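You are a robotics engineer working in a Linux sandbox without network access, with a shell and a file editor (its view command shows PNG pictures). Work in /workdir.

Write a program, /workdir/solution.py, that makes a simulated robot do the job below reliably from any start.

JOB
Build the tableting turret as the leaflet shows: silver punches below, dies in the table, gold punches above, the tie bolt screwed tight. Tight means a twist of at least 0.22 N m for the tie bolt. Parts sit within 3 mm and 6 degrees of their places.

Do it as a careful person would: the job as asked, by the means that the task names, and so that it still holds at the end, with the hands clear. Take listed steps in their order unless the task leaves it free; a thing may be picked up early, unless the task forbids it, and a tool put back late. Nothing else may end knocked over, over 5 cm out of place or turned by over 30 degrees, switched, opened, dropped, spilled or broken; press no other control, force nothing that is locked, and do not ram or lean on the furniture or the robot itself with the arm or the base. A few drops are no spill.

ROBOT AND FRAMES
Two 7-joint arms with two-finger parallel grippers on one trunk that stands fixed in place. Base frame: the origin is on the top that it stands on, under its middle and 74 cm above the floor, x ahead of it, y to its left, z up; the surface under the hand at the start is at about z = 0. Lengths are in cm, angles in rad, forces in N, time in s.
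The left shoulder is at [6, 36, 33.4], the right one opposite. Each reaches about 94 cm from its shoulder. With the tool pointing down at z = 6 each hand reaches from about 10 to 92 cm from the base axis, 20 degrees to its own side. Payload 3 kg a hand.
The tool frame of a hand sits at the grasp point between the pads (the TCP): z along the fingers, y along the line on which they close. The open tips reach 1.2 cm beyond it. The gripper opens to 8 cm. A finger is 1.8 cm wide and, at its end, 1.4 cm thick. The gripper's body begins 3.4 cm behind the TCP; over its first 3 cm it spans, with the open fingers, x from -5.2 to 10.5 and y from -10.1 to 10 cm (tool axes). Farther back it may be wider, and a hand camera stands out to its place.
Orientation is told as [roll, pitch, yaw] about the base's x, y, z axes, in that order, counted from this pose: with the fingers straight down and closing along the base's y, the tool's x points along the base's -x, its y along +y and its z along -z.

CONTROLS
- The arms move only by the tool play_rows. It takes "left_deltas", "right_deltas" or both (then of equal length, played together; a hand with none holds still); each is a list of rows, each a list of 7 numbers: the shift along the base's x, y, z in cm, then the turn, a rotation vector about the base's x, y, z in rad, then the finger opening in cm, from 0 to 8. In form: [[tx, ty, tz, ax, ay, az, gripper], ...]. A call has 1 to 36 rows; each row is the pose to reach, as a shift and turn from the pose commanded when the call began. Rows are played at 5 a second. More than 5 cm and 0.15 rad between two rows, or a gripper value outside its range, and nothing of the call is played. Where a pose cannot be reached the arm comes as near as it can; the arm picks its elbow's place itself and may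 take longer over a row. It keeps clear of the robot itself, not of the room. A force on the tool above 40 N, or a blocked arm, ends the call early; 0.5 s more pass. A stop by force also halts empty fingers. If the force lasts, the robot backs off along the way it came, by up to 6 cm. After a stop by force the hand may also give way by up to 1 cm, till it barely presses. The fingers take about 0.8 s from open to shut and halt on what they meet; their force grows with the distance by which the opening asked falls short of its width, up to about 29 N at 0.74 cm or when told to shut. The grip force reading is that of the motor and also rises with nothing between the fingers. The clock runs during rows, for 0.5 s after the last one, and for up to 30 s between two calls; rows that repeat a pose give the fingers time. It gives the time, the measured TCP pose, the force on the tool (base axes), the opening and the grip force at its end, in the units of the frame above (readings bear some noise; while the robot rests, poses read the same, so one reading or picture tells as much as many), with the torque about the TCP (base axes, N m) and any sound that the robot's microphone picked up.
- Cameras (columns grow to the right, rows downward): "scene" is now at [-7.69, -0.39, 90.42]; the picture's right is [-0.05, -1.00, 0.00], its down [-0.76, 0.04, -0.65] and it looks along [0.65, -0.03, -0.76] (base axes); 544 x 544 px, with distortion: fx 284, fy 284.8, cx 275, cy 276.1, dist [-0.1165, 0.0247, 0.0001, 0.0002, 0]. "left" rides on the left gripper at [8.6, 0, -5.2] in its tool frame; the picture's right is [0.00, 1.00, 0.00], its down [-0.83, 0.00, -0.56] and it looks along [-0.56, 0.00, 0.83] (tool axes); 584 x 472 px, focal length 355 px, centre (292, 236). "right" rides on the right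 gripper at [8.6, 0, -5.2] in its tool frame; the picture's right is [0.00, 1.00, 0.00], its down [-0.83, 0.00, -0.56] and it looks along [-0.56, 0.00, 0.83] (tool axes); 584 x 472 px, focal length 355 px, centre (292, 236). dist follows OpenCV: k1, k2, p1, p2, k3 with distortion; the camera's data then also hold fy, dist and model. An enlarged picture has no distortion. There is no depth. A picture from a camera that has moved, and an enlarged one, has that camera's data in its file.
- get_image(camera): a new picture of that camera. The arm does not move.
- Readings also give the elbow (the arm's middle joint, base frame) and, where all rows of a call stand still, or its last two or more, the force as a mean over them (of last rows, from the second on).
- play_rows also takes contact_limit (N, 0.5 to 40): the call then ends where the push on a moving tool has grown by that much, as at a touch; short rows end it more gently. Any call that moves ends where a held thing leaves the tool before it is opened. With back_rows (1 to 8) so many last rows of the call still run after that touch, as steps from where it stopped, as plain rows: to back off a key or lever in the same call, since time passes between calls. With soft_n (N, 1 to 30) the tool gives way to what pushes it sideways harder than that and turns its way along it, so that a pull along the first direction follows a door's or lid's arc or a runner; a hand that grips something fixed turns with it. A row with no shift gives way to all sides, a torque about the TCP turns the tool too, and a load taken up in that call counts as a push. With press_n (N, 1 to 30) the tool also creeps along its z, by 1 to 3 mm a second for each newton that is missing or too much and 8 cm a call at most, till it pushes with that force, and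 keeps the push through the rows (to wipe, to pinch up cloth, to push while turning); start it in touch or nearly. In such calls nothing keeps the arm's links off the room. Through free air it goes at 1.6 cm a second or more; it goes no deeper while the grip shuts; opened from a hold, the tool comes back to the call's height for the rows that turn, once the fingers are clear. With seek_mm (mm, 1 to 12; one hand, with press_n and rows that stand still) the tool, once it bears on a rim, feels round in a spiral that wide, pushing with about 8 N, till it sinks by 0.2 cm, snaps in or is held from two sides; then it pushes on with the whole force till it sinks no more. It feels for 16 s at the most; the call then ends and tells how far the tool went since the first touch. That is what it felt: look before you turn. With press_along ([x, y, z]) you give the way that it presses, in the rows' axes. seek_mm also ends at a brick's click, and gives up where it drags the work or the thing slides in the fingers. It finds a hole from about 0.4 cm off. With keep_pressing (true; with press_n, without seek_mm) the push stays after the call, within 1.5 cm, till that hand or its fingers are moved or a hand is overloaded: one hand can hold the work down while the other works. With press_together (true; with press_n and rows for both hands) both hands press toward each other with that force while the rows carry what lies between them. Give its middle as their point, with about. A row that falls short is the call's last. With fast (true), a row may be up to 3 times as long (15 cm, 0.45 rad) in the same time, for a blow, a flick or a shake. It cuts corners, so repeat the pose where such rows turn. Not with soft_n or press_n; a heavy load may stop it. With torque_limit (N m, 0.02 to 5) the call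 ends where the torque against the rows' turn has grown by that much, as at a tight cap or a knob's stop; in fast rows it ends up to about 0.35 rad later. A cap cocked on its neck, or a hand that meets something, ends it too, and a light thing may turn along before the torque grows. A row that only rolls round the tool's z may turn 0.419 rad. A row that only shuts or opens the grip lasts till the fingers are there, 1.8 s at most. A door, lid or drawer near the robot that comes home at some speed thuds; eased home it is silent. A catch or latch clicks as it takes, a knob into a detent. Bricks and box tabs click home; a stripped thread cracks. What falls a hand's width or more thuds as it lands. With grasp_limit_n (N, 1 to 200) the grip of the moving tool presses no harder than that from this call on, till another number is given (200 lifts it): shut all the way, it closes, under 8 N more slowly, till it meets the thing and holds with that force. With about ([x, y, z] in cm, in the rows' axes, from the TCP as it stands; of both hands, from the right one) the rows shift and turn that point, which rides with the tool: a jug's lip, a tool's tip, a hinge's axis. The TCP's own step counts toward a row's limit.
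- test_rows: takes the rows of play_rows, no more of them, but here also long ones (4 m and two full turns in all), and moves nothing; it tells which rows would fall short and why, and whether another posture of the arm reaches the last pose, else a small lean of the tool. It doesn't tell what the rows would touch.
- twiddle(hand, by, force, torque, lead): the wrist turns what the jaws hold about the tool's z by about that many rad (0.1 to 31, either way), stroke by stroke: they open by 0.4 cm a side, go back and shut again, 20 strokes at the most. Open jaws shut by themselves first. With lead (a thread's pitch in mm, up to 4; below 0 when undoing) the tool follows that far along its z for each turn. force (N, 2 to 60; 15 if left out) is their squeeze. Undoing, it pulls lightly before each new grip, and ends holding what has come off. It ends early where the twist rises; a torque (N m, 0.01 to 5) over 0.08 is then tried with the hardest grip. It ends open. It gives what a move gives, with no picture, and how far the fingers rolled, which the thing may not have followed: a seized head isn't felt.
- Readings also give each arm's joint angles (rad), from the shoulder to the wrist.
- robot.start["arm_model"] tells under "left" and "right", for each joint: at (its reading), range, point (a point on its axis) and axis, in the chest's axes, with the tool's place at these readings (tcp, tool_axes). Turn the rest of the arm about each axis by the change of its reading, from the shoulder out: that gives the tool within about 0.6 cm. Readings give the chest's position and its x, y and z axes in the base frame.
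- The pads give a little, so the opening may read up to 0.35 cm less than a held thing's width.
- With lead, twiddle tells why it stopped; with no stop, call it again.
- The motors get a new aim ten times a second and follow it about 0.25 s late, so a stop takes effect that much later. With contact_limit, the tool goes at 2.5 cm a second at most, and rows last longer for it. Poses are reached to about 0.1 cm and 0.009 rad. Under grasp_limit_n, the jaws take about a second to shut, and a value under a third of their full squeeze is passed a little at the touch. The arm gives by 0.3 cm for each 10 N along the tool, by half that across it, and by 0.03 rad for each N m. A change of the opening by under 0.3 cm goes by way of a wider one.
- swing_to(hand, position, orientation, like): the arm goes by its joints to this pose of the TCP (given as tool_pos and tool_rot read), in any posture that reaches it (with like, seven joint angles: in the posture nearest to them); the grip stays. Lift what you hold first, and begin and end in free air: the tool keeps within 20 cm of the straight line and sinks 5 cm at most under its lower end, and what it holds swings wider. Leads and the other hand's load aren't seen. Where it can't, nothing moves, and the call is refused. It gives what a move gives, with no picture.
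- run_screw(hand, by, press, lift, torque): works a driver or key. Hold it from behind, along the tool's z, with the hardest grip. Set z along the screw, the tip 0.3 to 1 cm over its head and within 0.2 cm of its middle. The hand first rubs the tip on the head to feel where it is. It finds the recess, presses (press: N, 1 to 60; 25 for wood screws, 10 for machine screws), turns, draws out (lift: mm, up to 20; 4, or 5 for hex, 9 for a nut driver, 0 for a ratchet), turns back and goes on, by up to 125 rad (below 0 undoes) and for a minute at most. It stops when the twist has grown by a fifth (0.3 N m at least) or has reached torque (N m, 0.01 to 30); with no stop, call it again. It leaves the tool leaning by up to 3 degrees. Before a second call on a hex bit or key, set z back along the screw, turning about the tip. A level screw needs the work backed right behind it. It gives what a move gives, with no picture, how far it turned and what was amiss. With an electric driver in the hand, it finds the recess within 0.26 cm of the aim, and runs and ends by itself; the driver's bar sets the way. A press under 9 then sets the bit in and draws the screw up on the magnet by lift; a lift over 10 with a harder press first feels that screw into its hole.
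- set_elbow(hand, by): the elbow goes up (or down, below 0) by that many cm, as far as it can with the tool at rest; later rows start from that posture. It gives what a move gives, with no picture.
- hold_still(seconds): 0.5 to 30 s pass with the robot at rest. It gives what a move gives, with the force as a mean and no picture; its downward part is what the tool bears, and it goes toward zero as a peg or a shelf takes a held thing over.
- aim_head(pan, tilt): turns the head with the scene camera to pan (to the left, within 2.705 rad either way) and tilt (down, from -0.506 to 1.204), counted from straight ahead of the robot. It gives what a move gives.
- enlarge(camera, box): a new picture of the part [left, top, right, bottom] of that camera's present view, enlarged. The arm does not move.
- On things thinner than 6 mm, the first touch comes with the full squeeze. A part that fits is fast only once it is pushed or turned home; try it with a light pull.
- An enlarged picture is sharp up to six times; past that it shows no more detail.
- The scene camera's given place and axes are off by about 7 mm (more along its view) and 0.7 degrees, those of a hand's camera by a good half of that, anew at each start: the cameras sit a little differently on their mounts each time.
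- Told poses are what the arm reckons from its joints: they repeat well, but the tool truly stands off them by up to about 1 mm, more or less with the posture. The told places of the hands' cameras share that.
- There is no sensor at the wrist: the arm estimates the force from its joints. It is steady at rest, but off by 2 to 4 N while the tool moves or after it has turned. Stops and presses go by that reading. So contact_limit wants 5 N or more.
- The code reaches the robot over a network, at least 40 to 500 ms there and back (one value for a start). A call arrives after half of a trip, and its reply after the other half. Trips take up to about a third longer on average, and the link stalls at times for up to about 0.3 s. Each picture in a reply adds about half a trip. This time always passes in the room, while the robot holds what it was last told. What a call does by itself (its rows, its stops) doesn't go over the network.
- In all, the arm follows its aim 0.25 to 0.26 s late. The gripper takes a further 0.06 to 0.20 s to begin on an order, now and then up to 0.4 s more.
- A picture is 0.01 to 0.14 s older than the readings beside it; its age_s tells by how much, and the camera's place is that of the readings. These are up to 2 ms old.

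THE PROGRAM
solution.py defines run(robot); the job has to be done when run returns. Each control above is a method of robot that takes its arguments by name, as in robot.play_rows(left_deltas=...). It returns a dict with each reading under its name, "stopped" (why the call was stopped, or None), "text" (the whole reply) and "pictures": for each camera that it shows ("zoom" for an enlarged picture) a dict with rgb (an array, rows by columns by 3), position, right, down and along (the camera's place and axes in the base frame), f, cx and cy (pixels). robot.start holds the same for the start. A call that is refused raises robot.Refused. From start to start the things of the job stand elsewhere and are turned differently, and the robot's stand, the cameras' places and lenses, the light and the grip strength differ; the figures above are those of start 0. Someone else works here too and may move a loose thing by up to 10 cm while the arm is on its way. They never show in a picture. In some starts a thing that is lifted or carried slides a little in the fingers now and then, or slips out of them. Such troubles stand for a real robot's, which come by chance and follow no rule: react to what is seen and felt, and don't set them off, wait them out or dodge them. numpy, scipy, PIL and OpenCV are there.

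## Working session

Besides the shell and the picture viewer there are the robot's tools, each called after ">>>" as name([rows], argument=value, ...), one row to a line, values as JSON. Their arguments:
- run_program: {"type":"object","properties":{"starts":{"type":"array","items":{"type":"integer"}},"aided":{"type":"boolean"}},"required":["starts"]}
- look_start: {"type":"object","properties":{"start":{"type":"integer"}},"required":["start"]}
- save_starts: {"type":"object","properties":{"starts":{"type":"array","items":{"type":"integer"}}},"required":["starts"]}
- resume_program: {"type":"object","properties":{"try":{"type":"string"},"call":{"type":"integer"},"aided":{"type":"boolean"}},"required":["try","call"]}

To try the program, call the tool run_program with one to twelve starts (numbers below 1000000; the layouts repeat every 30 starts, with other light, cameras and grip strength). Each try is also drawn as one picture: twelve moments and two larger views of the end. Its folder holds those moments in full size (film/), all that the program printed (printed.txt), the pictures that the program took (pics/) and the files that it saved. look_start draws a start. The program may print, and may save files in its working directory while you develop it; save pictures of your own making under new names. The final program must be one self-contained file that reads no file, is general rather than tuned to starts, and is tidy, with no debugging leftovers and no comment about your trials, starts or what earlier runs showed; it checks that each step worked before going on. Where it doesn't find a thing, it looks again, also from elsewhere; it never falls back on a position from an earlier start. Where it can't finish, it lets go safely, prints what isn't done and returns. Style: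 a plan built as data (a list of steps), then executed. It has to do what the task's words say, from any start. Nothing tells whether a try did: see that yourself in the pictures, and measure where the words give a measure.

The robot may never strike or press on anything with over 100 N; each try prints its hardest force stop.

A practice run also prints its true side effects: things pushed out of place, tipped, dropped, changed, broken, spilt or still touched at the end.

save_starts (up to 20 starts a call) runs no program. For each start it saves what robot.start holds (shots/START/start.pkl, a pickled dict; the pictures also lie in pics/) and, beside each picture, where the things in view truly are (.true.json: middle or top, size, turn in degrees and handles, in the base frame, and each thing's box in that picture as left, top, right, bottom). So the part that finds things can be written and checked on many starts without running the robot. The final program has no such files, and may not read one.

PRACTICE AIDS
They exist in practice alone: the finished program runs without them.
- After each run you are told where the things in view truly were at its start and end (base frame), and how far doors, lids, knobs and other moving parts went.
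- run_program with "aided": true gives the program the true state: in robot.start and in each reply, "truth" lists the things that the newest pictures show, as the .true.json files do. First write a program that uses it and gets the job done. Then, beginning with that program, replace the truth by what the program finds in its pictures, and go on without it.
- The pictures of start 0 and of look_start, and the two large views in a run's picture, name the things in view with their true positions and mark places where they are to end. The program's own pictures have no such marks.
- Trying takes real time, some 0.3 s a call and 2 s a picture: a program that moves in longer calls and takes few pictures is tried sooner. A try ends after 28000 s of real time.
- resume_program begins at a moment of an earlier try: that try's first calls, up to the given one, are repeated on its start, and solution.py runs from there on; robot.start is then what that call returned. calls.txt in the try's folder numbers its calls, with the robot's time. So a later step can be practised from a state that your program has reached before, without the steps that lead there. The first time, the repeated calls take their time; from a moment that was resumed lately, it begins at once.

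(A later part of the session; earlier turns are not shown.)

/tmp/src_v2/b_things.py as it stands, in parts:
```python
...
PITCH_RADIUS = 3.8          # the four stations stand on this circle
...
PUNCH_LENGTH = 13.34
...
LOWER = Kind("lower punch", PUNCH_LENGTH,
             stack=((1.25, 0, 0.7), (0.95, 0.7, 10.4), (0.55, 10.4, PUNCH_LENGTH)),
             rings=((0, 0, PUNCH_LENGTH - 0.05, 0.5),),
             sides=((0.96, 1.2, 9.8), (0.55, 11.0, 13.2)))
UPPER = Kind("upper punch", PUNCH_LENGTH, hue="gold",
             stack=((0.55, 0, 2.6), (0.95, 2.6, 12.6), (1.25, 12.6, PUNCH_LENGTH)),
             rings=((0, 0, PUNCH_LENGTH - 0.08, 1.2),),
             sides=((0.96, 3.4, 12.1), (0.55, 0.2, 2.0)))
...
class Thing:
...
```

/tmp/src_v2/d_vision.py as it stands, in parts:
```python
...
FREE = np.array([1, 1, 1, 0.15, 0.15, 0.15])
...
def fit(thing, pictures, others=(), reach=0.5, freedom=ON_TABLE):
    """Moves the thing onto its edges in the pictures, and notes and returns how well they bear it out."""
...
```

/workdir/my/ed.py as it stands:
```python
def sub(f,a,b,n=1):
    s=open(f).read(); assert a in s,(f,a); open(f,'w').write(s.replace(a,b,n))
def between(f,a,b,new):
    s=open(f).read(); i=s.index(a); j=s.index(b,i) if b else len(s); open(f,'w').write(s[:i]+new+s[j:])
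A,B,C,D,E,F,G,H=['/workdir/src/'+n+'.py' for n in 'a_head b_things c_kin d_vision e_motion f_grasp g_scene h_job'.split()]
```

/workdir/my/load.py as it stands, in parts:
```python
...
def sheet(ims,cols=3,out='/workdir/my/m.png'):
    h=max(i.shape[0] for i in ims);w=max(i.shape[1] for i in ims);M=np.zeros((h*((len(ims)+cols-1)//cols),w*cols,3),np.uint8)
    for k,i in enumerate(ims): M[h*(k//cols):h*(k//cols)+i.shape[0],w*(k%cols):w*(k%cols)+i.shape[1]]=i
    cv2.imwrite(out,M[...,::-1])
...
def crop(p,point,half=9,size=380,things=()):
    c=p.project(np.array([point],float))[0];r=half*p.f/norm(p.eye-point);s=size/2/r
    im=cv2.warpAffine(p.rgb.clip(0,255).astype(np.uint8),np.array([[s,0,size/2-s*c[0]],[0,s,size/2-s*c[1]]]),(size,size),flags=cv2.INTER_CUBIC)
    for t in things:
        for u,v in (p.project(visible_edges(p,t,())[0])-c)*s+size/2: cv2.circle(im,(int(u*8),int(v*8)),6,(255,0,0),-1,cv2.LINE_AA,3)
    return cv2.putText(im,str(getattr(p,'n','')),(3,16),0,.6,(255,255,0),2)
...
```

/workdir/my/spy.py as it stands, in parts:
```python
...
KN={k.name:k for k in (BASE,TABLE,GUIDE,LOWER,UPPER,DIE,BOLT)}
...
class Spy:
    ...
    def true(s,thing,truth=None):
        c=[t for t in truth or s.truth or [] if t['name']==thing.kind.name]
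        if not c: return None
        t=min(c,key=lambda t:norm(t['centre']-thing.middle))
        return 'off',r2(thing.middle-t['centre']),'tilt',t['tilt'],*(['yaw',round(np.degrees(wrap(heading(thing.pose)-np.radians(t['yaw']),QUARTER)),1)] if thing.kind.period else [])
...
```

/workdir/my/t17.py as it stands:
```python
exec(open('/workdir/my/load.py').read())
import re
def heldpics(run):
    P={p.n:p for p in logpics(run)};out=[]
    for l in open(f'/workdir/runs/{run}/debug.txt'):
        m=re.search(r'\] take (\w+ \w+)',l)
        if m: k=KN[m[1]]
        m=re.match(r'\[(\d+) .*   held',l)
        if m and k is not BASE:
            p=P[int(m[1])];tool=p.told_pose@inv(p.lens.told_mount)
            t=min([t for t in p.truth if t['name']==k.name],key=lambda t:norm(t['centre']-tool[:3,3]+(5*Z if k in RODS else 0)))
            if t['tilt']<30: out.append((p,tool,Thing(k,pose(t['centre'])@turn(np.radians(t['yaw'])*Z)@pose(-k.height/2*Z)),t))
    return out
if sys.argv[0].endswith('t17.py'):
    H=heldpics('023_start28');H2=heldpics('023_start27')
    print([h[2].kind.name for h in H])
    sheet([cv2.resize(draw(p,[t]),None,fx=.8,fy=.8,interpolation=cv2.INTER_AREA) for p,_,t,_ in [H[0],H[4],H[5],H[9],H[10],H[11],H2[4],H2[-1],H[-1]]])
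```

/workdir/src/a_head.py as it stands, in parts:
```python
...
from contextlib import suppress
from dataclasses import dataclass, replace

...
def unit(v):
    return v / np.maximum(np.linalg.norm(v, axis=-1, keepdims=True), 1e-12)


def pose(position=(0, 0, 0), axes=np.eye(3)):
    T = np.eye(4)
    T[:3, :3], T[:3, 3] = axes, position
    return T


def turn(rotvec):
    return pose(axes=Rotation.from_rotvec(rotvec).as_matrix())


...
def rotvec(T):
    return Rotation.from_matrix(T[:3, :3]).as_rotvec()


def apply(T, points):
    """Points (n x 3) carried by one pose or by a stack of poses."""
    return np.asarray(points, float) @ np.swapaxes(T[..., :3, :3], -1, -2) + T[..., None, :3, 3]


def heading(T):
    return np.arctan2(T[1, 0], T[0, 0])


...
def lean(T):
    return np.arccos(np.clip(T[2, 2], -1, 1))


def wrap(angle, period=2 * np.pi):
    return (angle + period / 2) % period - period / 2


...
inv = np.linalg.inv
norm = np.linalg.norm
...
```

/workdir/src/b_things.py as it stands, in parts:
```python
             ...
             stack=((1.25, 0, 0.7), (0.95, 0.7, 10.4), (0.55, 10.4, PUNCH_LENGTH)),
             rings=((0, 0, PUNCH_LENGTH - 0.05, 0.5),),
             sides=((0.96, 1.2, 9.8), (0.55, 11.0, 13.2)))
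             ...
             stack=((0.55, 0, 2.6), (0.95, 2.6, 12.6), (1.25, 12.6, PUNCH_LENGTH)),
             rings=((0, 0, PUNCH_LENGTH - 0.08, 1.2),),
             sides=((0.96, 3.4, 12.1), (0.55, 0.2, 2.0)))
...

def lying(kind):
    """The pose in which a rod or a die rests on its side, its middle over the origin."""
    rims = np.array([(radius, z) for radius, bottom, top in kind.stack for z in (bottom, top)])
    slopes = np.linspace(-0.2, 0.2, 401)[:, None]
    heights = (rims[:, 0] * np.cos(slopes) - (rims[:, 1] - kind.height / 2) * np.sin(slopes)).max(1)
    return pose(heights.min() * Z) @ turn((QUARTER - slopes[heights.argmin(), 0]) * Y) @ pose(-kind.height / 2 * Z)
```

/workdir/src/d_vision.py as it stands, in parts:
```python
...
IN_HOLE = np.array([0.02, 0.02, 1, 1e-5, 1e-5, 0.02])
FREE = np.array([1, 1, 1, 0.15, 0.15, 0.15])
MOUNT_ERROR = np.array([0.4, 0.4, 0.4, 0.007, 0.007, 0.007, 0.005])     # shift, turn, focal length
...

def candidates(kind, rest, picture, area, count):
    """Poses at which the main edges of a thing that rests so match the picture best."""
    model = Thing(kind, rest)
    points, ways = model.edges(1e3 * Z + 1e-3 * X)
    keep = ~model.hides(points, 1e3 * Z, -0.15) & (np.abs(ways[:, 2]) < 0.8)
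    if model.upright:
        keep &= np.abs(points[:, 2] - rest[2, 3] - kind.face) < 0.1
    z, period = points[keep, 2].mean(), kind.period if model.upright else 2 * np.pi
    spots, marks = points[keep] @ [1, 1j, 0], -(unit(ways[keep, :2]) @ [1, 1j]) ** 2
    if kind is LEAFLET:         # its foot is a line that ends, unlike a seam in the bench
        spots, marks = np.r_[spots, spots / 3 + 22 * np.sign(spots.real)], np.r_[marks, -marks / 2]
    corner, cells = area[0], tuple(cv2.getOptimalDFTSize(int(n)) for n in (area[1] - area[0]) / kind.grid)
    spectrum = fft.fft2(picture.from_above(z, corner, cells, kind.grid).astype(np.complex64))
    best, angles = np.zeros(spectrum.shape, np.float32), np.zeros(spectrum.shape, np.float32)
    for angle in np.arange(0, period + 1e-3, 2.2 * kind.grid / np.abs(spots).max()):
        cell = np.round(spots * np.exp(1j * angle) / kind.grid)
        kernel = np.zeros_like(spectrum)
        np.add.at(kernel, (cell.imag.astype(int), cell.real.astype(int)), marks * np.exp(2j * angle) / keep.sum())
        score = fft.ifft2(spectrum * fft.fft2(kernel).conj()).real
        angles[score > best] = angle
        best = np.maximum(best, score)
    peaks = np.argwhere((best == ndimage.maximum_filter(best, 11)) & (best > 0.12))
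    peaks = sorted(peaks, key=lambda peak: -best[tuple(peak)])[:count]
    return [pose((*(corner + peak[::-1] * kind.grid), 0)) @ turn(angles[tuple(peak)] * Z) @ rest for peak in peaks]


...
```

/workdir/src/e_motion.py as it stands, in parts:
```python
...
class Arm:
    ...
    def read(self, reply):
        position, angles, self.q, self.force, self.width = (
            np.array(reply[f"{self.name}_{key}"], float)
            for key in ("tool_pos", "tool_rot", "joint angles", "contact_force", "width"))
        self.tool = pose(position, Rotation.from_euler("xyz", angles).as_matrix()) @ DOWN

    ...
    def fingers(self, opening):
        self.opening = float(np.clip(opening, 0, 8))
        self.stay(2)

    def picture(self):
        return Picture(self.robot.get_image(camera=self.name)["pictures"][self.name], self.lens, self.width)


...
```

```bash
cd /workdir && export OMP_NUM_THREADS=1 OPENBLAS_NUM_THREADS=1 && cat > /tmp/p2.py <<'EOF'
exec(open('/workdir/my/ed.py').read())
sub(D,'FREE = np.array','IN_HAND = np.array([0.5, 0.1, 0.5, 0.004, 0.08, 0.05])\nFREE = np.array')
sub(D,'def candidates(','''def fit_in_hand(thing, tool, picture):
    """A twin of a held thing, fitted in the ways in which it can slide between the fingers."""
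    frame = pose(tool[:3, 3], np.transpose([np.cross(tool[:3, 1], thing.pose[:3, 2]), tool[:3, 1], thing.pose[:3, 2]]))
    view = copy(picture)
    view.told_pose = inv(frame) @ picture.told_pose
    twins = [replace(thing, pose=pose((x, 0, z)) @ turn(angle * Y) @ inv(frame) @ thing.pose)
             for x in (0, -0.45, 0.45) for z in (0, -0.45) for angle in (0, -0.1, 0.1, -0.2, 0.2)]
    best = max(twins, key=lambda twin: fit(twin, [view], (), 0.3, IN_HAND)
               - 0.05 * deviation(thing, frame @ twin.pose))
    fit(best, [view], (), 0.15, IN_HAND)
    return replace(best, pose=frame @ best.pose)


def candidates(''')
sub(A,'from dataclasses','from copy import copy\nfrom dataclasses')
sub(B,'def lying(kind):','''def deviation(thing, other_pose):
    """How far the ends and the rim of a part are from where they would be in the other pose."""
    miss = inv(other_pose) @ thing.pose
    ends = np.array([0 * Z, thing.kind.height * Z])
    spin = abs(wrap(heading(miss), thing.kind.period)) if thing.kind.period else 0
    return max(*norm(apply(miss, ends) - ends, axis=1), PITCH_RADIUS * spin, 6 * lean(miss))


def lying(kind):''')
EOF
python /tmp/p2.py; cat > my/t18.py <<'EOF'
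exec(open('/workdir/my/t17.py').read())
rng=np.random.default_rng(0)
for run in sys.argv[1:]:
  for p,tool,t,tr in heldpics(run):
    # make the axis square to the tool's y
    y=tool[:3,1];z=unit(Z-y*y[2]);t.pose=pose(t.middle)@turn(np.cross(Z,z))@pose(-t.middle)@t.pose
    fr=pose(tool[:3,3],np.transpose([np.cross(y,z),y,z]));o=[]
    t0=time.time()
    for k in range(3):
        d=pose((rng.uniform(-.4,.4),0,rng.uniform(0,.6)))@turn(rng.uniform(-.12,.12)*Y) if k else pose()
        g=replace(t,pose=fr@d@inv(fr)@t.pose);w=fit_in_hand(g,tool,p)
        s0=fit(replace(g),[p],(),0.12,FREE*.04)
        m=inv(fr)@w.pose@inv(t.pose)@fr
        o.append(f'| {deviation(g,t.pose):.2f}>{deviation(w,t.pose):.2f} s {s0:.2f}>{w.support:.2f} x{m[0,3]:5.2f} z{m[2,3]:5.2f} r{np.degrees(rotvec(m)[1]):5.1f}')
    print(f'{run[9:]:2} {p.n:3} {t.kind.name[:5]} {tr["tilt"]:2} {np.degrees(np.arctan2(tool[2,0],-tool[2,2])):4.0f}',*o,round((time.time()-t0)/3,1))
EOF
python my/t18.py 023_start28 023_start3 019_start7
```

```text
28  79 lower  0   -0 | 0.00>0.76 s 0.93>0.98 x-0.59 z 0.43 r -2.5 | 1.48>0.76 s 0.85>0.98 x-0.59 z 0.43 r -2.4 | 1.70>0.76 s 0.58>0.98 x-0.58 z 0.42 r -2.4 0.5
28  94 lower  0   15 | 0.00>0.27 s 0.89>0.90 x 0.01 z-0.05 r -1.2 | 0.45>0.27 s 0.81>0.89 x 0.02 z-0.07 r -1.1 | 1.92>0.28 s 0.42>0.90 x 0.00 z-0.04 r -1.3 0.5
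28 112 lower  0   15 | 0.00>0.24 s 0.95>0.97 x-0.19 z 0.07 r -1.7 | 0.41>0.24 s 0.85>0.97 x-0.19 z 0.07 r -1.7 | 0.65>0.24 s 0.86>0.97 x-0.19 z 0.07 r -1.7 0.5
28 128 lower  0  -30 | 0.00>0.46 s 0.79>0.82 x 0.11 z 0.09 r -1.6 | 1.30>0.45 s 0.80>0.83 x 0.12 z 0.08 r -1.4 | 0.86>0.43 s 0.50>0.83 x 0.14 z 0.08 r -1.2 0.5
28 144 die t  0  -30 | 0.00>0.24 s 0.87>0.91 x-0.19 z 0.06 r -0.5 | 0.72>0.22 s 0.39>0.89 x-0.17 z 0.07 r -0.4 | 0.61>0.26 s 0.24>0.84 x-0.22 z 0.04 r -0.5 0.7
28 163 ring   0   15 | 0.00>0.41 s 0.88>0.92 x 0.07 z-0.21 r -3.9 | 0.53>0.41 s 0.20>0.93 x 0.07 z-0.21 r -3.9 | 0.44>0.41 s 0.14>0.93 x 0.07 z-0.21 r -3.9 0.4
28 179 ring   0   15 | 0.00>0.28 s 0.80>0.93 x-0.07 z-0.06 r -2.6 | 0.63>0.28 s 0.21>0.94 x-0.08 z-0.06 r -2.6 | 0.35>0.28 s 0.60>0.94 x-0.07 z-0.06 r -2.6 0.3
28 195 ring   0   15 | 0.00>0.27 s 0.94>0.96 x 0.04 z-0.03 r -2.6 | 0.25>0.27 s 0.68>0.96 x 0.04 z-0.03 r -2.6 | 0.33>0.27 s 0.44>0.95 x 0.04 z-0.03 r -2.6 0.4
28 213 ring   0   15 | 0.00>0.26 s 0.88>0.89 x 0.13 z-0.09 r -2.5 | 0.73>0.26 s 0.72>0.89 x 0.13 z-0.08 r -2.4 | 0.64>0.26 s 0.68>0.88 x 0.13 z-0.08 r -2.5 0.4
28 229 ring   0  -30 | 0.00>0.08 s 0.98>0.98 x-0.04 z 0.01 r -0.5 | 0.16>0.08 s 0.92>0.97 x-0.04 z 0.01 r -0.4 | 0.65>0.24 s 0.79>0.98 x 0.18 z 0.00 r -0.6 0.3
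28 245 punch  0   -0 | 0.00>0.19 s 0.93>0.95 x-0.17 z 0.05 r -0.6 | 0.59>0.19 s 0.75>0.94 x-0.17 z 0.05 r -0.6 | 0.25>0.19 s 0.67>0.94 x-0.17 z 0.05 r -0.6 0.4
28 260 tie b  1    0 | 0.00>0.24 s 0.87>0.95 x-0.07 z 0.14 r -0.0 | 0.62>0.24 s 0.64>0.95 x-0.07 z 0.14 r  0.0 | 1.71>0.25 s 0.62>0.93 x-0.06 z 0.14 r -0.1 0.5
28 282 upper  0   -0 | 0.00>0.56 s 0.86>0.89 x 0.12 z-0.49 r -0.7 | 0.57>0.56 s 0.82>0.89 x 0.11 z-0.48 r -0.9 | 1.48>0.36 s 0.50>0.86 x 0.29 z-0.06 r  1.3 0.5
28 297 upper  1   -0 | 0.00>0.66 s 0.73>0.89 x 0.27 z-0.56 r  1.0 | 0.56>0.56 s 0.73>0.87 x 0.42 z-0.13 r  3.0 | 0.86>0.42 s 0.65>0.81 x 0.31 z-0.18 r  1.0 0.5
28 312 upper  1    0 | 0.00>0.65 s 0.56>0.86 x 0.15 z-0.41 r -1.8 | 0.79>0.37 s 0.58>0.81 x 0.20 z 0.08 r -0.7 | 0.47>0.37 s 0.60>0.82 x 0.22 z-0.12 r -0.6 0.5
28 327 upper  1    0 | 0.00>0.67 s 0.92>0.89 x 0.19 z-0.62 r  1.8 | 1.78>0.52 s 0.65>0.89 x 0.03 z-0.40 r -1.5 | 1.17>0.83 s 0.84>0.88 x 0.44 z 0.57 r  4.3 0.5
3   64 lower  0    0 | 0.00>0.19 s 0.36>0.93 x-0.07 z 0.03 r -0.8 | 1.57>0.19 s 0.35>0.92 x-0.08 z 0.04 r -0.9 | 1.10>0.19 s 0.68>0.93 x-0.07 z 0.04 r -0.9 0.5
3   80 lower  1   -0 | 0.00>0.46 s 0.96>0.96 x 0.42 z-0.15 r  0.3 | 1.10>0.44 s 0.86>0.96 x 0.41 z-0.14 r  0.2 | 1.28>0.46 s 0.58>0.96 x 0.42 z-0.15 r  0.3 0.5
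3   95 lower  0    0 | 0.00>0.36 s 0.90>0.89 x 0.32 z-0.08 r  1.2 | 0.83>0.36 s 0.46>0.89 x 0.32 z-0.09 r  1.2 | 1.17>0.35 s 0.92>0.89 x 0.32 z-0.08 r  1.2 0.6
3  110 lower  0  -15 | 0.00>0.28 s 0.45>0.93 x-0.12 z 0.03 r -1.4 | 1.15>0.51 s 0.70>0.92 x 0.11 z 0.43 r  0.4 | 1.12>0.28 s 0.37>0.93 x-0.12 z 0.03 r -1.4 0.7
3  127 die t  1   37 | 0.00>0.17 s 0.98>0.98 x 0.09 z 0.02 r  0.5 | 0.95>0.18 s 0.49>0.98 x 0.09 z 0.02 r  0.5 | 0.47>0.17 s 0.61>0.98 x 0.09 z 0.02 r  0.5 0.6
3  143 ring   3   30 | 0.00>0.96 s 0.46>0.98 x-0.41 z 0.14 r -9.1 | 0.63>1.04 s 0.22>0.98 x-0.40 z 0.11 r-10.0 | 0.41>0.88 s 0.48>0.98 x-0.42 z 0.20 r -8.4 0.3
3  159 ring   0    0 | 0.00>0.23 s 0.97>0.98 x 0.10 z-0.09 r -1.6 | 0.51>0.23 s 0.47>0.98 x 0.10 z-0.09 r -1.6 | 0.51>0.23 s 0.40>0.98 x 0.10 z-0.09 r -1.6 0.4
3  174 ring   0    0 | 0.00>0.24 s 0.94>1.00 x-0.06 z-0.02 r -2.3 | 0.42>0.27 s 0.50>0.99 x-0.00 z-0.05 r -2.6 | 0.61>0.24 s 0.40>1.00 x-0.05 z-0.02 r -2.3 0.5
3  193 ring   1   30 | 0.00>0.34 s 0.95>0.99 x-0.23 z 0.18 r -3.3 | 0.66>0.43 s 0.44>0.99 x-0.21 z 0.12 r -4.1 | 0.47>0.37 s 0.28>0.98 x-0.25 z 0.26 r -2.2 0.4
3  207 ring   0   -0 | 0.00>0.07 s 0.95>0.96 x-0.03 z 0.01 r -0.4 | 0.61>0.06 s 0.90>0.96 x-0.01 z-0.00 r -0.4 | 0.29>0.07 s 0.69>0.96 x-0.03 z 0.01 r -0.4 0.4
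3  223 ring   0   -0 | 0.00>0.28 s 0.58>0.97 x 0.06 z-0.03 r -1.9 | 0.53>0.29 s 0.36>0.97 x 0.08 z-0.04 r -2.1 | 0.42>0.27 s 0.57>0.97 x 0.05 z-0.03 r -1.9 0.4
3  239 ring   1   15 | 0.00>0.28 s 0.88>0.91 x-0.03 z-0.13 r -2.6 | 0.62>0.27 s 0.46>0.91 x-0.02 z-0.14 r -2.6 | 0.52>0.29 s 0.85>0.91 x-0.02 z-0.15 r -2.7 0.3
3  255 ring   0    0 | 0.00>0.27 s 0.54>0.99 x-0.01 z 0.02 r -2.4 | 0.50>0.31 s 0.33>0.99 x 0.08 z-0.04 r -2.8 | 0.62>0.35 s 0.25>0.99 x 0.13 z-0.06 r -3.0 0.3
3  270 ring   1   30 | 0.00>0.34 s 0.88>0.89 x-0.14 z 0.26 r  1.1 | 0.57>0.39 s 0.16>0.89 x-0.15 z 0.29 r  1.6 | 0.66>0.38 s 0.14>0.89 x-0.15 z 0.30 r  1.5 0.3
3  287 punch  0   -0 | 0.00>0.18 s 0.94>0.93 x 0.07 z-0.00 r -0.0 | 0.62>0.18 s 0.58>0.93 x 0.07 z-0.00 r -0.0 | 0.60>0.18 s 0.35>0.93 x 0.07 z-0.00 r -0.0 0.5
3  317 tie b  0  -75 | 0.00>0.28 s 0.72>0.83 x-0.21 z 0.08 r  0.2 | 0.61>0.29 s 0.54>0.82 x-0.21 z 0.08 r  0.3 | 0.13>0.34 s 0.77>0.82 x-0.21 z 0.08 r  0.5 0.6
3  340 upper  0    0 | 0.00>0.52 s 0.81>0.87 x 0.08 z-0.51 r -0.2 | 1.30>0.52 s 0.71>0.87 x 0.08 z-0.51 r -0.2 | 0.69>0.23 s 0.84>0.83 x 0.19 z-0.01 r  0.9 0.5
7   63 lower  0   -0 | 0.00>0.76 s 0.84>0.88 x-0.62 z 0.41 r -0.6 | 0.98>1.20 s 0.78>0.87 x 0.07 z 0.14 r -5.2 | 0.77>1.21 s 0.78>0.87 x 0.08 z 0.13 r -5.2 0.5
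7   79 lower  0    0 | 0.00>0.69 s 0.96>0.94 x-0.37 z 0.23 r -4.6 | 1.38>1.08 s 0.75>0.93 x-0.92 z 0.49 r -2.0 | 1.11>1.09 s 0.83>0.93 x-0.94 z 0.49 r -2.1 0.5
7   94 lower  0  -15 | 0.00>1.22 s 0.80>0.82 x 1.04 z-0.33 r  9.9 | 1.10>1.23 s 0.76>0.75 x-0.60 z-0.05 r -8.4 | 0.50>1.56 s 0.75>0.83 x 1.36 z-0.39 r 11.0 0.5
7  110 lower  0    0 | 0.00>0.67 s 0.94>0.94 x-0.57 z 0.26 r  0.2 | 0.98>0.67 s 0.88>0.94 x-0.57 z 0.26 r  0.2 | 1.44>0.51 s 0.93>0.94 x 0.04 z 0.01 r -2.1 0.5
7  126 die t  0    0 | 0.00>0.13 s 0.95>0.95 x-0.09 z 0.03 r  0.4 | 0.83>0.13 s 0.52>0.95 x-0.09 z 0.03 r  0.4 | 0.64>0.13 s 0.28>0.95 x-0.09 z 0.03 r  0.4 0.6
7  145 ring   0   -0 | 0.00>0.21 s 0.98>0.98 x-0.00 z-0.04 r -2.0 | 0.30>0.21 s 0.24>0.98 x-0.00 z-0.04 r -2.0 | 0.42>0.21 s 0.28>0.98 x-0.00 z-0.04 r -2.0 0.4
7  162 ring   0   -0 | 0.00>0.27 s 0.99>0.96 x 0.14 z-0.12 r -2.5 | 0.47>0.27 s 0.77>0.96 x 0.14 z-0.11 r -2.5 | 0.70>0.28 s 0.35>0.96 x 0.15 z-0.12 r -2.6 0.4
7  177 ring   0  -15 | 0.00>0.15 s 0.83>0.83 x 0.14 z-0.00 r -0.1 | 0.73>1.50 s 0.56>0.88 x-0.12 z 0.44 r 14.3 | 0.49>0.15 s 0.57>0.83 x 0.14 z-0.00 r -0.1 0.4
7  192 ring   0  -15 | 0.00>0.22 s 0.78>0.85 x 0.18 z-0.01 r -0.3 | 0.70>0.22 s 0.48>0.84 x 0.18 z-0.01 r -0.3 | 0.45>0.22 s 0.48>0.85 x 0.18 z-0.01 r -0.3 0.4
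7  208 punch  0   -0 | 0.00>0.17 s 0.94>0.95 x-0.16 z 0.04 r  0.0 | 0.62>0.15 s 0.14>0.90 x-0.14 z 0.00 r -0.9 | 0.62>0.17 s 0.32>0.96 x-0.16 z 0.03 r -0.5 0.6
7  225 tie b  0  -75 | 0.00>0.71 s 0.84>0.83 x-0.15 z-0.07 r  2.4 | 0.91>0.63 s 0.57>0.85 x-0.17 z-0.08 r  2.0 | 0.87>0.64 s 0.51>0.84 x-0.17 z-0.08 r  2.0 0.7
7  251 upper  0   15 | 0.00>0.45 s 0.88>0.92 x 0.36 z-0.24 r  0.2 | 0.35>0.46 s 0.86>0.92 x 0.36 z-0.24 r  0.2 | 1.31>1.70 s 0.89>0.91 x-0.41 z 0.31 r -8.9 0.5
7  267 upper  0   -0 | 0.00>1.25 s 0.84>0.84 x-0.40 z 0.04 r -8.4 | 1.30>1.42 s 0.81>0.86 x-0.52 z 0.06 r -9.8 | 1.28>0.36 s 0.71>0.78 x 0.13 z 0.31 r -0.2 0.5
7  283 upper  1   -0 | 0.00>0.86 s 0.85>0.86 x 0.32 z-0.27 r  5.8 | 1.08>0.88 s 0.91>0.91 x 0.43 z 0.23 r  6.3 | 0.58>0.81 s 0.86>0.85 x 0.27 z-0.42 r  5.0 0.4
7  299 upper  0   -0 | 0.00>0.23 s 0.89>0.90 x 0.20 z-0.03 r  0.1 | 0.74>0.26 s 0.88>0.89 x 0.23 z-0.05 r  0.5 | 0.61>0.25 s 0.84>0.90 x 0.22 z-0.04 r  0.3 0.5
```

```bash
cd /workdir && export OMP_NUM_THREADS=1 OPENBLAS_NUM_THREADS=1 && cat > /tmp/p3.py <<'EOF'
exec(open('/workdir/my/ed.py').read())
sub(B,'rings=((0, 0, PUNCH_LENGTH - 0.05, 0.5),),','rings=((0, 0, PUNCH_LENGTH - 0.05, 0.5), (0, 0, 0.3, 1.25)),')
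sub(B,'rings=((0, 0, PUNCH_LENGTH - 0.08, 1.2),),','rings=((0, 0, PUNCH_LENGTH - 0.08, 1.2), (0, 0, 0.03, 0.53)),')
sub(D,'IN_HAND = np.array([0.5, 0.1, 0.5, 0.004, 0.08, 0.05])','IN_HAND = np.array([0.5, 0.1, 0.5, 0.004, 0.08, 0.05])')
EOF
python /tmp/p3.py; cat > /tmp/t.py <<'EOF'
exec(open('/workdir/my/t17.py').read())
ims=[]
for run in ('023_start28','019_start7'):
    H=[h for h in heldpics(run) if h[2].kind in(LOWER,UPPER)]
    for p,tool,t,tr in [H[0],H[2],H[4],H[5]]:
        ims+=[crop(p,t.pose[:3,3]+Z,2.5,330,[t]),crop(p,t.pose[:3,3]+12.5*Z,2,330,[t])]
sheet(ims,4)
EOF
python /tmp/t.py
```

```text
(no output)
```

View /workdir/my/m.png

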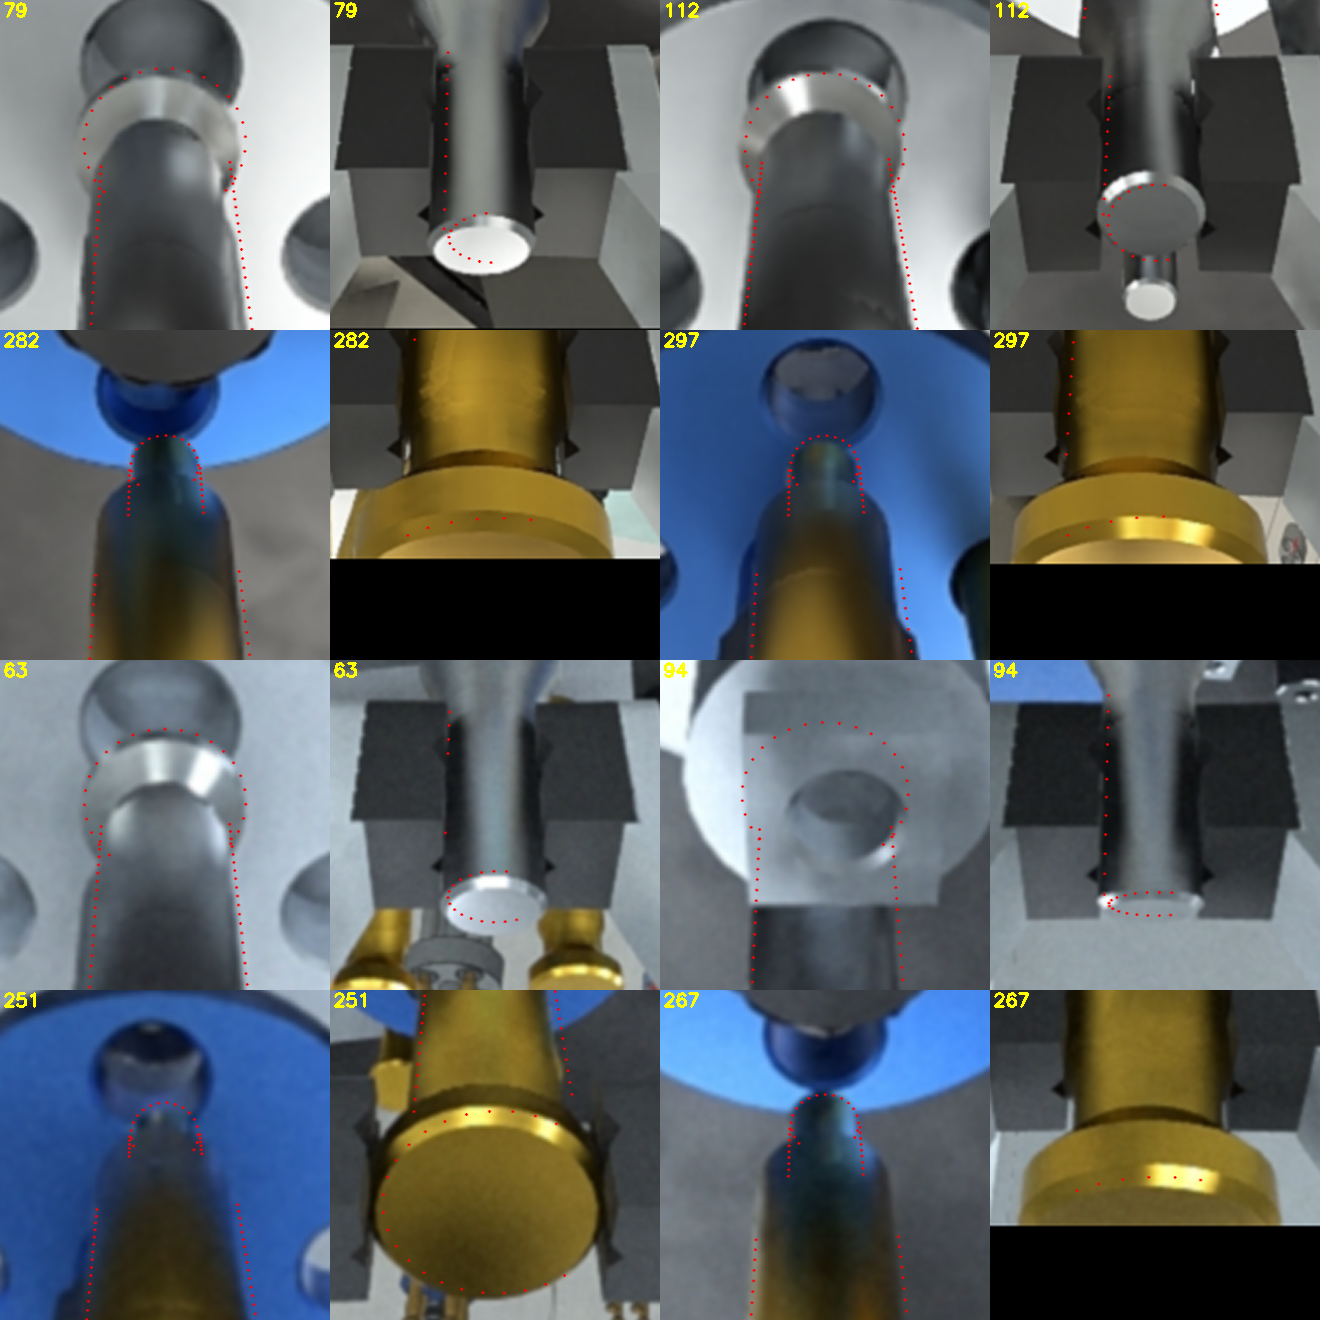

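```bash
cd /workdir && export OMP_NUM_THREADS=1 OPENBLAS_NUM_THREADS=1 && cat > /tmp/p3.py <<'EOF'
exec(open('/workdir/my/ed.py').read())
sub(D,'IN_HAND = np.array([0.5, 0.1, 0.5, 0.004, 0.08, 0.05])','IN_HAND = np.array([0.01, 0.1, 0.5, 0.004, 0.08, 0.05])')
between(D,'def fit_in_hand(','def candidates(','''def fit_in_hand(thing, tool, picture, others):
    """A twin of a held thing, fitted as it can slide down and swing between the fingers."""
    across, up = tool[:3, 1], thing.pose[:3, 2]
    pinch = thing.pose[:3, 3] + up * min((tool - thing.pose)[:3, 3] @ up, thing.kind.height - 0.5)
    frame = pose(pinch, np.transpose([np.cross(across, up), across, up]))
    view = copy(picture)
    view.told_pose = inv(frame) @ picture.told_pose
    held, *others = (replace(other, pose=inv(frame) @ other.pose) for other in [thing, *others])
    twins = [replace(held, pose=turn(angle * Y) @ pose(-slide * Z) @ held.pose)
             for slide in (0, 0.4, 0.8) for angle in (0, -0.05, 0.05, -0.11, 0.11, -0.2, 0.2)]
    best = max(twins, key=lambda twin: fit(twin, [view], others, 0.3, IN_HAND) - 0.08 * deviation(twin, held.pose))
    return replace(best, pose=frame @ best.pose)


''')
EOF
python /tmp/p3.py; cat > my/t18.py <<'EOF'
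exec(open('/workdir/my/t17.py').read())
rng=np.random.default_rng(0)
for run in sys.argv[1:]:
  for p,tool,t,tr in heldpics(run):
    # make the axis square to the tool's y
    y=tool[:3,1];z=unit(Z-y*y[2]);t.pose=pose(t.middle)@turn(np.cross(Z,z))@pose(-t.middle)@t.pose
    fr=pose(t.pose[:3,3]+z*min((tool-t.pose)[:3,3]@z,t.kind.height-.5),np.transpose([np.cross(y,z),y,z]));o=[]
    O=[Thing(KN[u['name']],pose(u['centre'])@pose(-KN[u['name']].height/2*Z)) for u in p.truth if u is not tr and u['name'] in KN and u['tilt']<10]
    t0=time.time()
    for k in range(3):
        d=pose((rng.uniform(-.15,.15),0,rng.uniform(0,.6)))@turn(rng.uniform(-.12,.12)*Y) if k else pose()
        g=replace(t,pose=fr@d@inv(fr)@t.pose);w=fit_in_hand(g,tool,p,O)
        s0=fit(replace(g),[p],O,0.12,FREE*.04)
        m=(w.pose-t.pose)[:3,3]@fr[:3,:3];r=rotvec(inv(fr)@w.pose@inv(t.pose)@fr)[1]
        o.append(f'| {deviation(g,t.pose):.2f}>{deviation(w,t.pose):.2f} s {s0:.2f}>{w.support:.2f} x{m[0]:5.2f} z{m[2]:5.2f} r{np.degrees(r):4.0f}')
    print(f'{run[9:]:2} {p.n:3} {t.kind.name[:5]} {tr["tilt"]:2} {np.degrees(np.arctan2(tool[2,0],-tool[2,2])):4.0f}',*o)
EOF
python my/t18.py 023_start28 019_start7
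```

```text
28  79 lower  0   -0 | 0.00>0.21 s 0.92>0.95 x 0.07 z 0.16 r  -1 | 1.42>0.19 s 0.75>0.95 x 0.09 z 0.11 r  -0 | 1.47>1.36 s 0.68>0.87 x-1.34 z 0.25 r   5
28  94 lower  0   15 | 0.00>0.15 s 0.88>0.90 x 0.11 z 0.05 r  -1 | 0.45>0.19 s 0.82>0.89 x 0.09 z 0.09 r  -1 | 1.72>0.38 s 0.64>0.88 x 0.32 z-0.21 r  -1
28 112 lower  0   15 | 0.00>0.08 s 0.94>0.94 x 0.01 z-0.02 r  -0 | 0.58>0.17 s 0.75>0.94 x 0.04 z-0.12 r   0 | 0.56>0.34 s 0.86>0.93 x-0.06 z 0.22 r  -1
28 128 lower  0  -30 | 0.00>0.48 s 0.81>0.89 x 0.17 z 0.06 r   1 | 1.41>1.02 s 0.72>0.82 x 1.01 z 0.11 r  -3 | 0.69>0.58 s 0.47>0.89 x 0.15 z 0.07 r   2
28 144 die t  0  -30 | 0.00>0.20 s 0.87>0.87 x-0.05 z 0.02 r  -1 | 0.72>0.14 s 0.37>0.88 x 0.02 z 0.03 r  -1 | 0.46>0.12 s 0.21>0.89 x-0.02 z 0.03 r  -0
28 163 ring   0   15 | 0.00>0.17 s 0.88>0.93 x 0.00 z-0.01 r  -2 | 0.53>0.46 s 0.66>0.95 x 0.31 z-0.24 r  -4 | 0.35>0.47 s 0.24>0.95 x 0.32 z-0.24 r  -4
28 179 ring   0   15 | 0.00>0.24 s 0.80>0.93 x-0.19 z 0.12 r  -0 | 0.63>0.32 s 0.24>0.94 x-0.26 z 0.18 r  -0 | 0.35>0.43 s 0.57>0.94 x 0.21 z-0.18 r  -4
28 195 ring   0   15 | 0.00>0.12 s 0.94>0.95 x-0.04 z 0.09 r  -1 | 0.22>0.20 s 0.77>0.95 x 0.09 z 0.02 r  -2 | 0.19>0.19 s 0.76>0.95 x 0.08 z 0.02 r  -2
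28 213 ring   0   15 | 0.00>0.27 s 0.88>0.91 x 0.25 z-0.10 r  -3 | 0.56>0.09 s 0.68>0.88 x 0.02 z 0.08 r  -1 | 0.64>0.36 s 0.48>0.91 x 0.32 z-0.15 r  -3
28 229 ring   0  -30 | 0.00>0.11 s 0.98>0.99 x 0.08 z 0.01 r  -0 | 0.11>0.09 s 0.91>0.99 x 0.03 z 0.01 r  -0 | 0.65>0.29 s 0.82>0.98 x 0.26 z 0.00 r  -1
28 245 punch  0   -0 | 0.00>0.25 s 0.93>0.96 x-0.24 z 0.05 r   1 | 0.59>0.18 s 0.66>0.95 x-0.13 z 0.05 r  -1 | 0.25>0.27 s 0.88>0.96 x-0.25 z 0.07 r   1
28 260 tie b  1    0 | 0.00>0.17 s 0.87>0.95 x-0.03 z 0.09 r   0 | 0.66>0.30 s 0.59>0.95 x-0.14 z 0.23 r  -0 | 1.52>0.27 s 0.64>0.95 x-0.08 z 0.17 r  -0
28 282 upper  0   -0 | 0.00>0.40 s 0.83>0.88 x 0.18 z-0.34 r  -1 | 0.57>0.40 s 0.70>0.88 x 0.17 z-0.32 r  -2 | 1.44>0.24 s 0.50>0.84 x 0.00 z 0.05 r  -1
28 297 upper  1   -0 | 0.00>0.35 s 0.77>0.84 x 0.22 z-0.23 r  -2 | 0.64>0.38 s 0.57>0.86 x 0.24 z-0.29 r  -1 | 0.85>0.46 s 0.61>0.87 x 0.28 z-0.37 r  -1
28 312 upper  1    0 | 0.00>0.39 s 0.64>0.87 x 0.23 z-0.25 r  -2 | 0.75>0.30 s 0.53>0.83 x 0.02 z 0.20 r  -1 | 0.50>0.26 s 0.59>0.84 x 0.07 z 0.08 r   0
28 327 upper  1    0 | 0.00>0.11 s 0.85>0.85 x-0.03 z-0.08 r   0 | 1.59>0.50 s 0.60>0.84 x 0.06 z-0.27 r   2 | 1.31>0.96 s 0.65>0.84 x-0.45 z 0.84 r   2
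7   63 lower  0   -0 | 0.00>0.21 s 0.85>0.85 x 0.13 z 0.16 r  -1 | 1.41>1.40 s 0.55>0.86 x-1.38 z 0.20 r   6 | 0.94>0.44 s 0.72>0.89 x 0.08 z 0.27 r  -2
7   79 lower  0    0 | 0.00>0.11 s 0.96>0.94 x 0.03 z 0.00 r  -0 | 0.97>0.38 s 0.73>0.96 x-0.03 z 0.17 r  -1 | 1.31>0.61 s 0.70>0.97 x-0.07 z 0.28 r  -2
7   94 lower  0  -15 | 0.00>0.25 s 0.82>0.79 x-0.17 z-0.17 r   1 | 0.66>0.53 s 0.63>0.80 x-0.11 z 0.18 r  -2 | 1.42>0.76 s 0.69>0.81 x 0.76 z-0.02 r  -1
7  110 lower  0    0 | 0.00>0.08 s 0.93>0.94 x 0.02 z 0.04 r  -0 | 1.25>1.34 s 0.75>0.90 x-1.34 z-0.01 r   7 | 1.28>0.84 s 0.80>0.91 x 0.83 z-0.04 r  -3
7  126 die t  0    0 | 0.00>0.20 s 0.95>0.96 x-0.20 z 0.05 r   1 | 0.72>0.23 s 0.69>0.96 x-0.23 z-0.02 r   1 | 0.39>0.19 s 0.48>0.96 x-0.19 z 0.05 r   1
7  145 ring   0   -0 | 0.00>0.15 s 0.98>0.98 x-0.04 z 0.03 r  -1 | 0.54>0.22 s 0.52>0.98 x 0.12 z-0.06 r  -2 | 0.36>0.32 s 0.19>0.99 x-0.27 z 0.15 r  -0
7  162 ring   0   -0 | 0.00>0.12 s 0.99>0.99 x 0.07 z-0.05 r  -1 | 0.38>0.18 s 0.35>0.99 x 0.07 z-0.02 r  -2 | 0.50>0.18 s 0.50>0.99 x 0.04 z-0.01 r  -2
7  177 ring   0  -15 | 0.00>0.14 s 0.83>0.83 x 0.12 z 0.00 r  -0 | 0.26>0.20 s 0.59>0.86 x 0.09 z 0.04 r   2 | 0.54>0.45 s 0.56>0.85 x 0.41 z 0.01 r  -4
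7  192 ring   0  -15 | 0.00>0.13 s 0.78>0.85 x 0.03 z 0.04 r   0 | 0.66>0.13 s 0.51>0.85 x 0.04 z 0.03 r   0 | 0.47>0.34 s 0.51>0.87 x 0.01 z-0.05 r   3
7  208 punch  0   -0 | 0.00>0.16 s 0.94>0.96 x-0.14 z 0.04 r  -0 | 0.61>0.16 s 0.76>0.96 x-0.01 z-0.01 r  -2 | 0.29>0.24 s 0.77>0.96 x-0.23 z 0.06 r   1
7  225 tie b  0  -75 | 0.00>0.22 s 0.84>0.83 x 0.20 z-0.06 r  -2 | 1.00>0.69 s 0.83>0.84 x-0.68 z-0.08 r   2 | 0.27>0.17 s 0.60>0.84 x 0.09 z-0.02 r  -1
7  251 upper  0   15 | 0.00>0.21 s 0.83>0.87 x 0.13 z 0.13 r  -1 | 1.05>0.17 s 0.63>0.81 x-0.12 z 0.10 r   0 | 1.19>0.36 s 0.71>0.88 x 0.34 z 0.10 r  -2
7  267 upper  0   -0 | 0.00>0.43 s 0.82>0.87 x 0.18 z-0.39 r  -2 | 0.62>0.48 s 0.65>0.87 x 0.20 z-0.43 r  -1 | 1.04>0.43 s 0.71>0.87 x 0.16 z-0.34 r  -2
7  283 upper  1   -0 | 0.00>0.11 s 0.86>0.86 x-0.01 z 0.07 r   0 | 0.60>0.21 s 0.84>0.86 x-0.04 z 0.14 r  -0 | 0.79>0.25 s 0.80>0.87 x-0.22 z 0.12 r   0
7  299 upper  0   -0 | 0.00>0.10 s 0.89>0.89 x-0.03 z 0.05 r   0 | 1.10>0.14 s 0.73>0.90 x 0.05 z-0.09 r  -0 | 1.06>0.11 s 0.70>0.89 x-0.03 z 0.06 r   0
```

```bash
cd /workdir && export OMP_NUM_THREADS=1 OPENBLAS_NUM_THREADS=1 && python - <<'EOF'
import pickle,numpy as np
D=pickle.load(open('runs/023_start28/log.pkl','rb'))
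for k,a,r in D['log']:
    if k=='twiddle': print({x:v for x,v in r.items() if x not in('truth','text')}.keys(), r['text'][-200:]); break
D=pickle.load(open('runs/023_start10/log.pkl','rb'))
for i,(k,a,r) in enumerate(D['log']):
    if i>128 and isinstance(r,dict) and r.get('truth'): print(i+1,k,r.get('left_tool_pos'),r.get('right_tool_pos'),[np.round(t['centre'],1).tolist() for t in r['truth'] if t['name']=='ring die'])
EOF
tail -8 runs/023_start10/debug.txt; python -c "
import json;print([ (t['name'],t['size']) for t in json.load(open('/workdir/shots/1/pics/000_scene.true.json'))['things']])"
```

```text
dict_keys(['stopped', 'time', 'left_tool_pos', 'left_tool_rot', 'left_contact_force', 'left_mean force', 'left_moment', 'left_width', 'left_grip_force', 'left_joint angles', 'left_elbow', 'right_tool_pos', 'right_tool_rot', 'right_contact_force', 'right_mean force', 'right_moment', 'right_width', 'right_grip_force', 'right_joint angles', 'right_elbow', 'chest position', 'chest axes', 'head pan, tilt', 'fingers rolled', 'strokes']) right_elbow: [-3.5, -31.41, 64.31]
chest position: [-0.0, -0.01, 33.41]
chest axes: [[1.0, 0.0, 0.0], [0.0, 1.0, 0.0], [0.0, 0.0, 1.0]]
head pan, tilt: [-0.005, 0.827]
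fingers rolled: 18.85
strokes: 7
130 play_rows [28.76, -7.46, 17.15] [39.95, -51.99, 44.98] [[8.4, 9.8, 1.1], [28.7, -7.5, 15.5], [15.2, 3.7, 1.1], [27.4, 28.2, 1.5]]
131 play_rows [28.76, -7.46, 17.15] [39.95, -51.99, 44.98] [[8.4, 9.8, 1.1], [28.6, -7.5, 14.3], [15.2, 3.7, 1.1], [27.4, 28.2, 1.5]]
132 play_rows [32.14, -8.43, 23.21] [39.95, -51.99, 44.98] [[8.4, 9.8, 1.1], [28.6, -7.5, 14.3], [15.2, 3.7, 1.1], [27.4, 28.2, 1.5]]
133 get_image None None [[8.4, 9.8, 1.1], [28.6, -7.5, 14.3], [15.2, 3.7, 1.1], [27.4, 28.2, 1.5]]
134 swing_to [34.33, -10.29, 29.85] [39.95, -51.99, 44.99] [[8.4, 9.8, 1.1], [28.6, -7.5, 14.3], [15.2, 3.7, 1.1], [27.4, 28.2, 1.5]]
135 get_image None None [[8.4, 9.8, 1.1], [28.6, -7.5, 14.3], [15.2, 3.7, 1.1], [27.4, 28.2, 1.5]]
136 swing_to [19.56, -2.52, 26.59] [39.95, -51.97, 44.99] [[8.4, 9.8, 1.1], [28.6, -7.5, 14.3], [15.2, 3.7, 1.1], [27.4, 28.2, 1.5]]
137 swing_to [15.23, 3.69, 12.43] [39.95, -51.99, 44.98] [[8.4, 9.8, 1.1], [28.6, -7.5, 14.3], [15.2, 3.7, 1.1], [27.4, 28.2, 1.5]]
138 swing_to [15.33, 3.65, 9.42] [39.95, -51.99, 44.99] [[8.4, 9.8, 1.1], [28.6, -7.5, 14.3], [11.3, 3.7, 1.1], [27.4, 28.2, 1.5]]
139 get_image None None [[8.4, 9.8, 1.1], [28.6, -7.5, 14.3], [8.2, 3.7, 1.1], [27.4, 28.2, 1.5]]
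140 play_rows [15.27, 3.71, 14.39] [39.95, -51.98, 44.98] [[8.4, 9.8, 1.1], [28.6, -7.5, 14.3], [8.2, 3.7, 1.1], [27.4, 28.2, 1.5]]
[130 273s cpu218]    lowered; left -0.01 err [-0.04, -0.04] F [-0.5, -0.3, -0.9]
[133 276s cpu218]    rest 0.96 moved [-0.03, 0.02, 1.04] ('off', [0.16, 0.1, 0.03], 'tilt', 0)
[135 280s cpu219]    rest 0.98 moved [-0.0, -0.0, 0.03] ('off', [0.16, 0.1, 0.03], 'tilt', 0)
[135 280s cpu219] STEP fit ring die 2 of 4 
[135 280s cpu223] take ring die [15.3, 3.7, 1.1] left cost 2.03 w 3.0 tilt 0
[139 291s cpu224]    seen 0.04 moved [0.13, -0.42, 0.0] ('off', [7.19, -0.41, 0.01], 'tilt', 0)
[139 291s cpu224] TROUBLE the ring die is not where it was 
[140 293s cpu224] STEP fit ring die 2 of 4 
[('turret base', [15.0, 15.0, 13.1]), ('die table', [11.6, 11.6, 7.7]), ('punch guide', [10.8, 10.8, 4.4]), ('lower punch', [2.5, 2.5, 13.3]), ('ring die', [3.0, 3.0, 2.2]), ('upper punch', [2.5, 2.5, 13.3]), ('lower punch', [2.5, 2.5, 13.3]), ('ring die', [3.0, 3.0, 2.2]), ('upper punch', [2.5, 2.5, 13.3]), ('lower punch', [2.5, 2.5, 13.3]), ('ring die', [3.0, 3.0, 2.2]), ('upper punch', [2.5, 2.5, 13.3]), ('lower punch', [2.5, 2.5, 13.3]), ('ring die', [3.0, 3.0, 2.2]), ('upper punch', [2.5, 2.5, 13.3]), ('tie bolt', [3.6, 3.6, 13.7])]
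```

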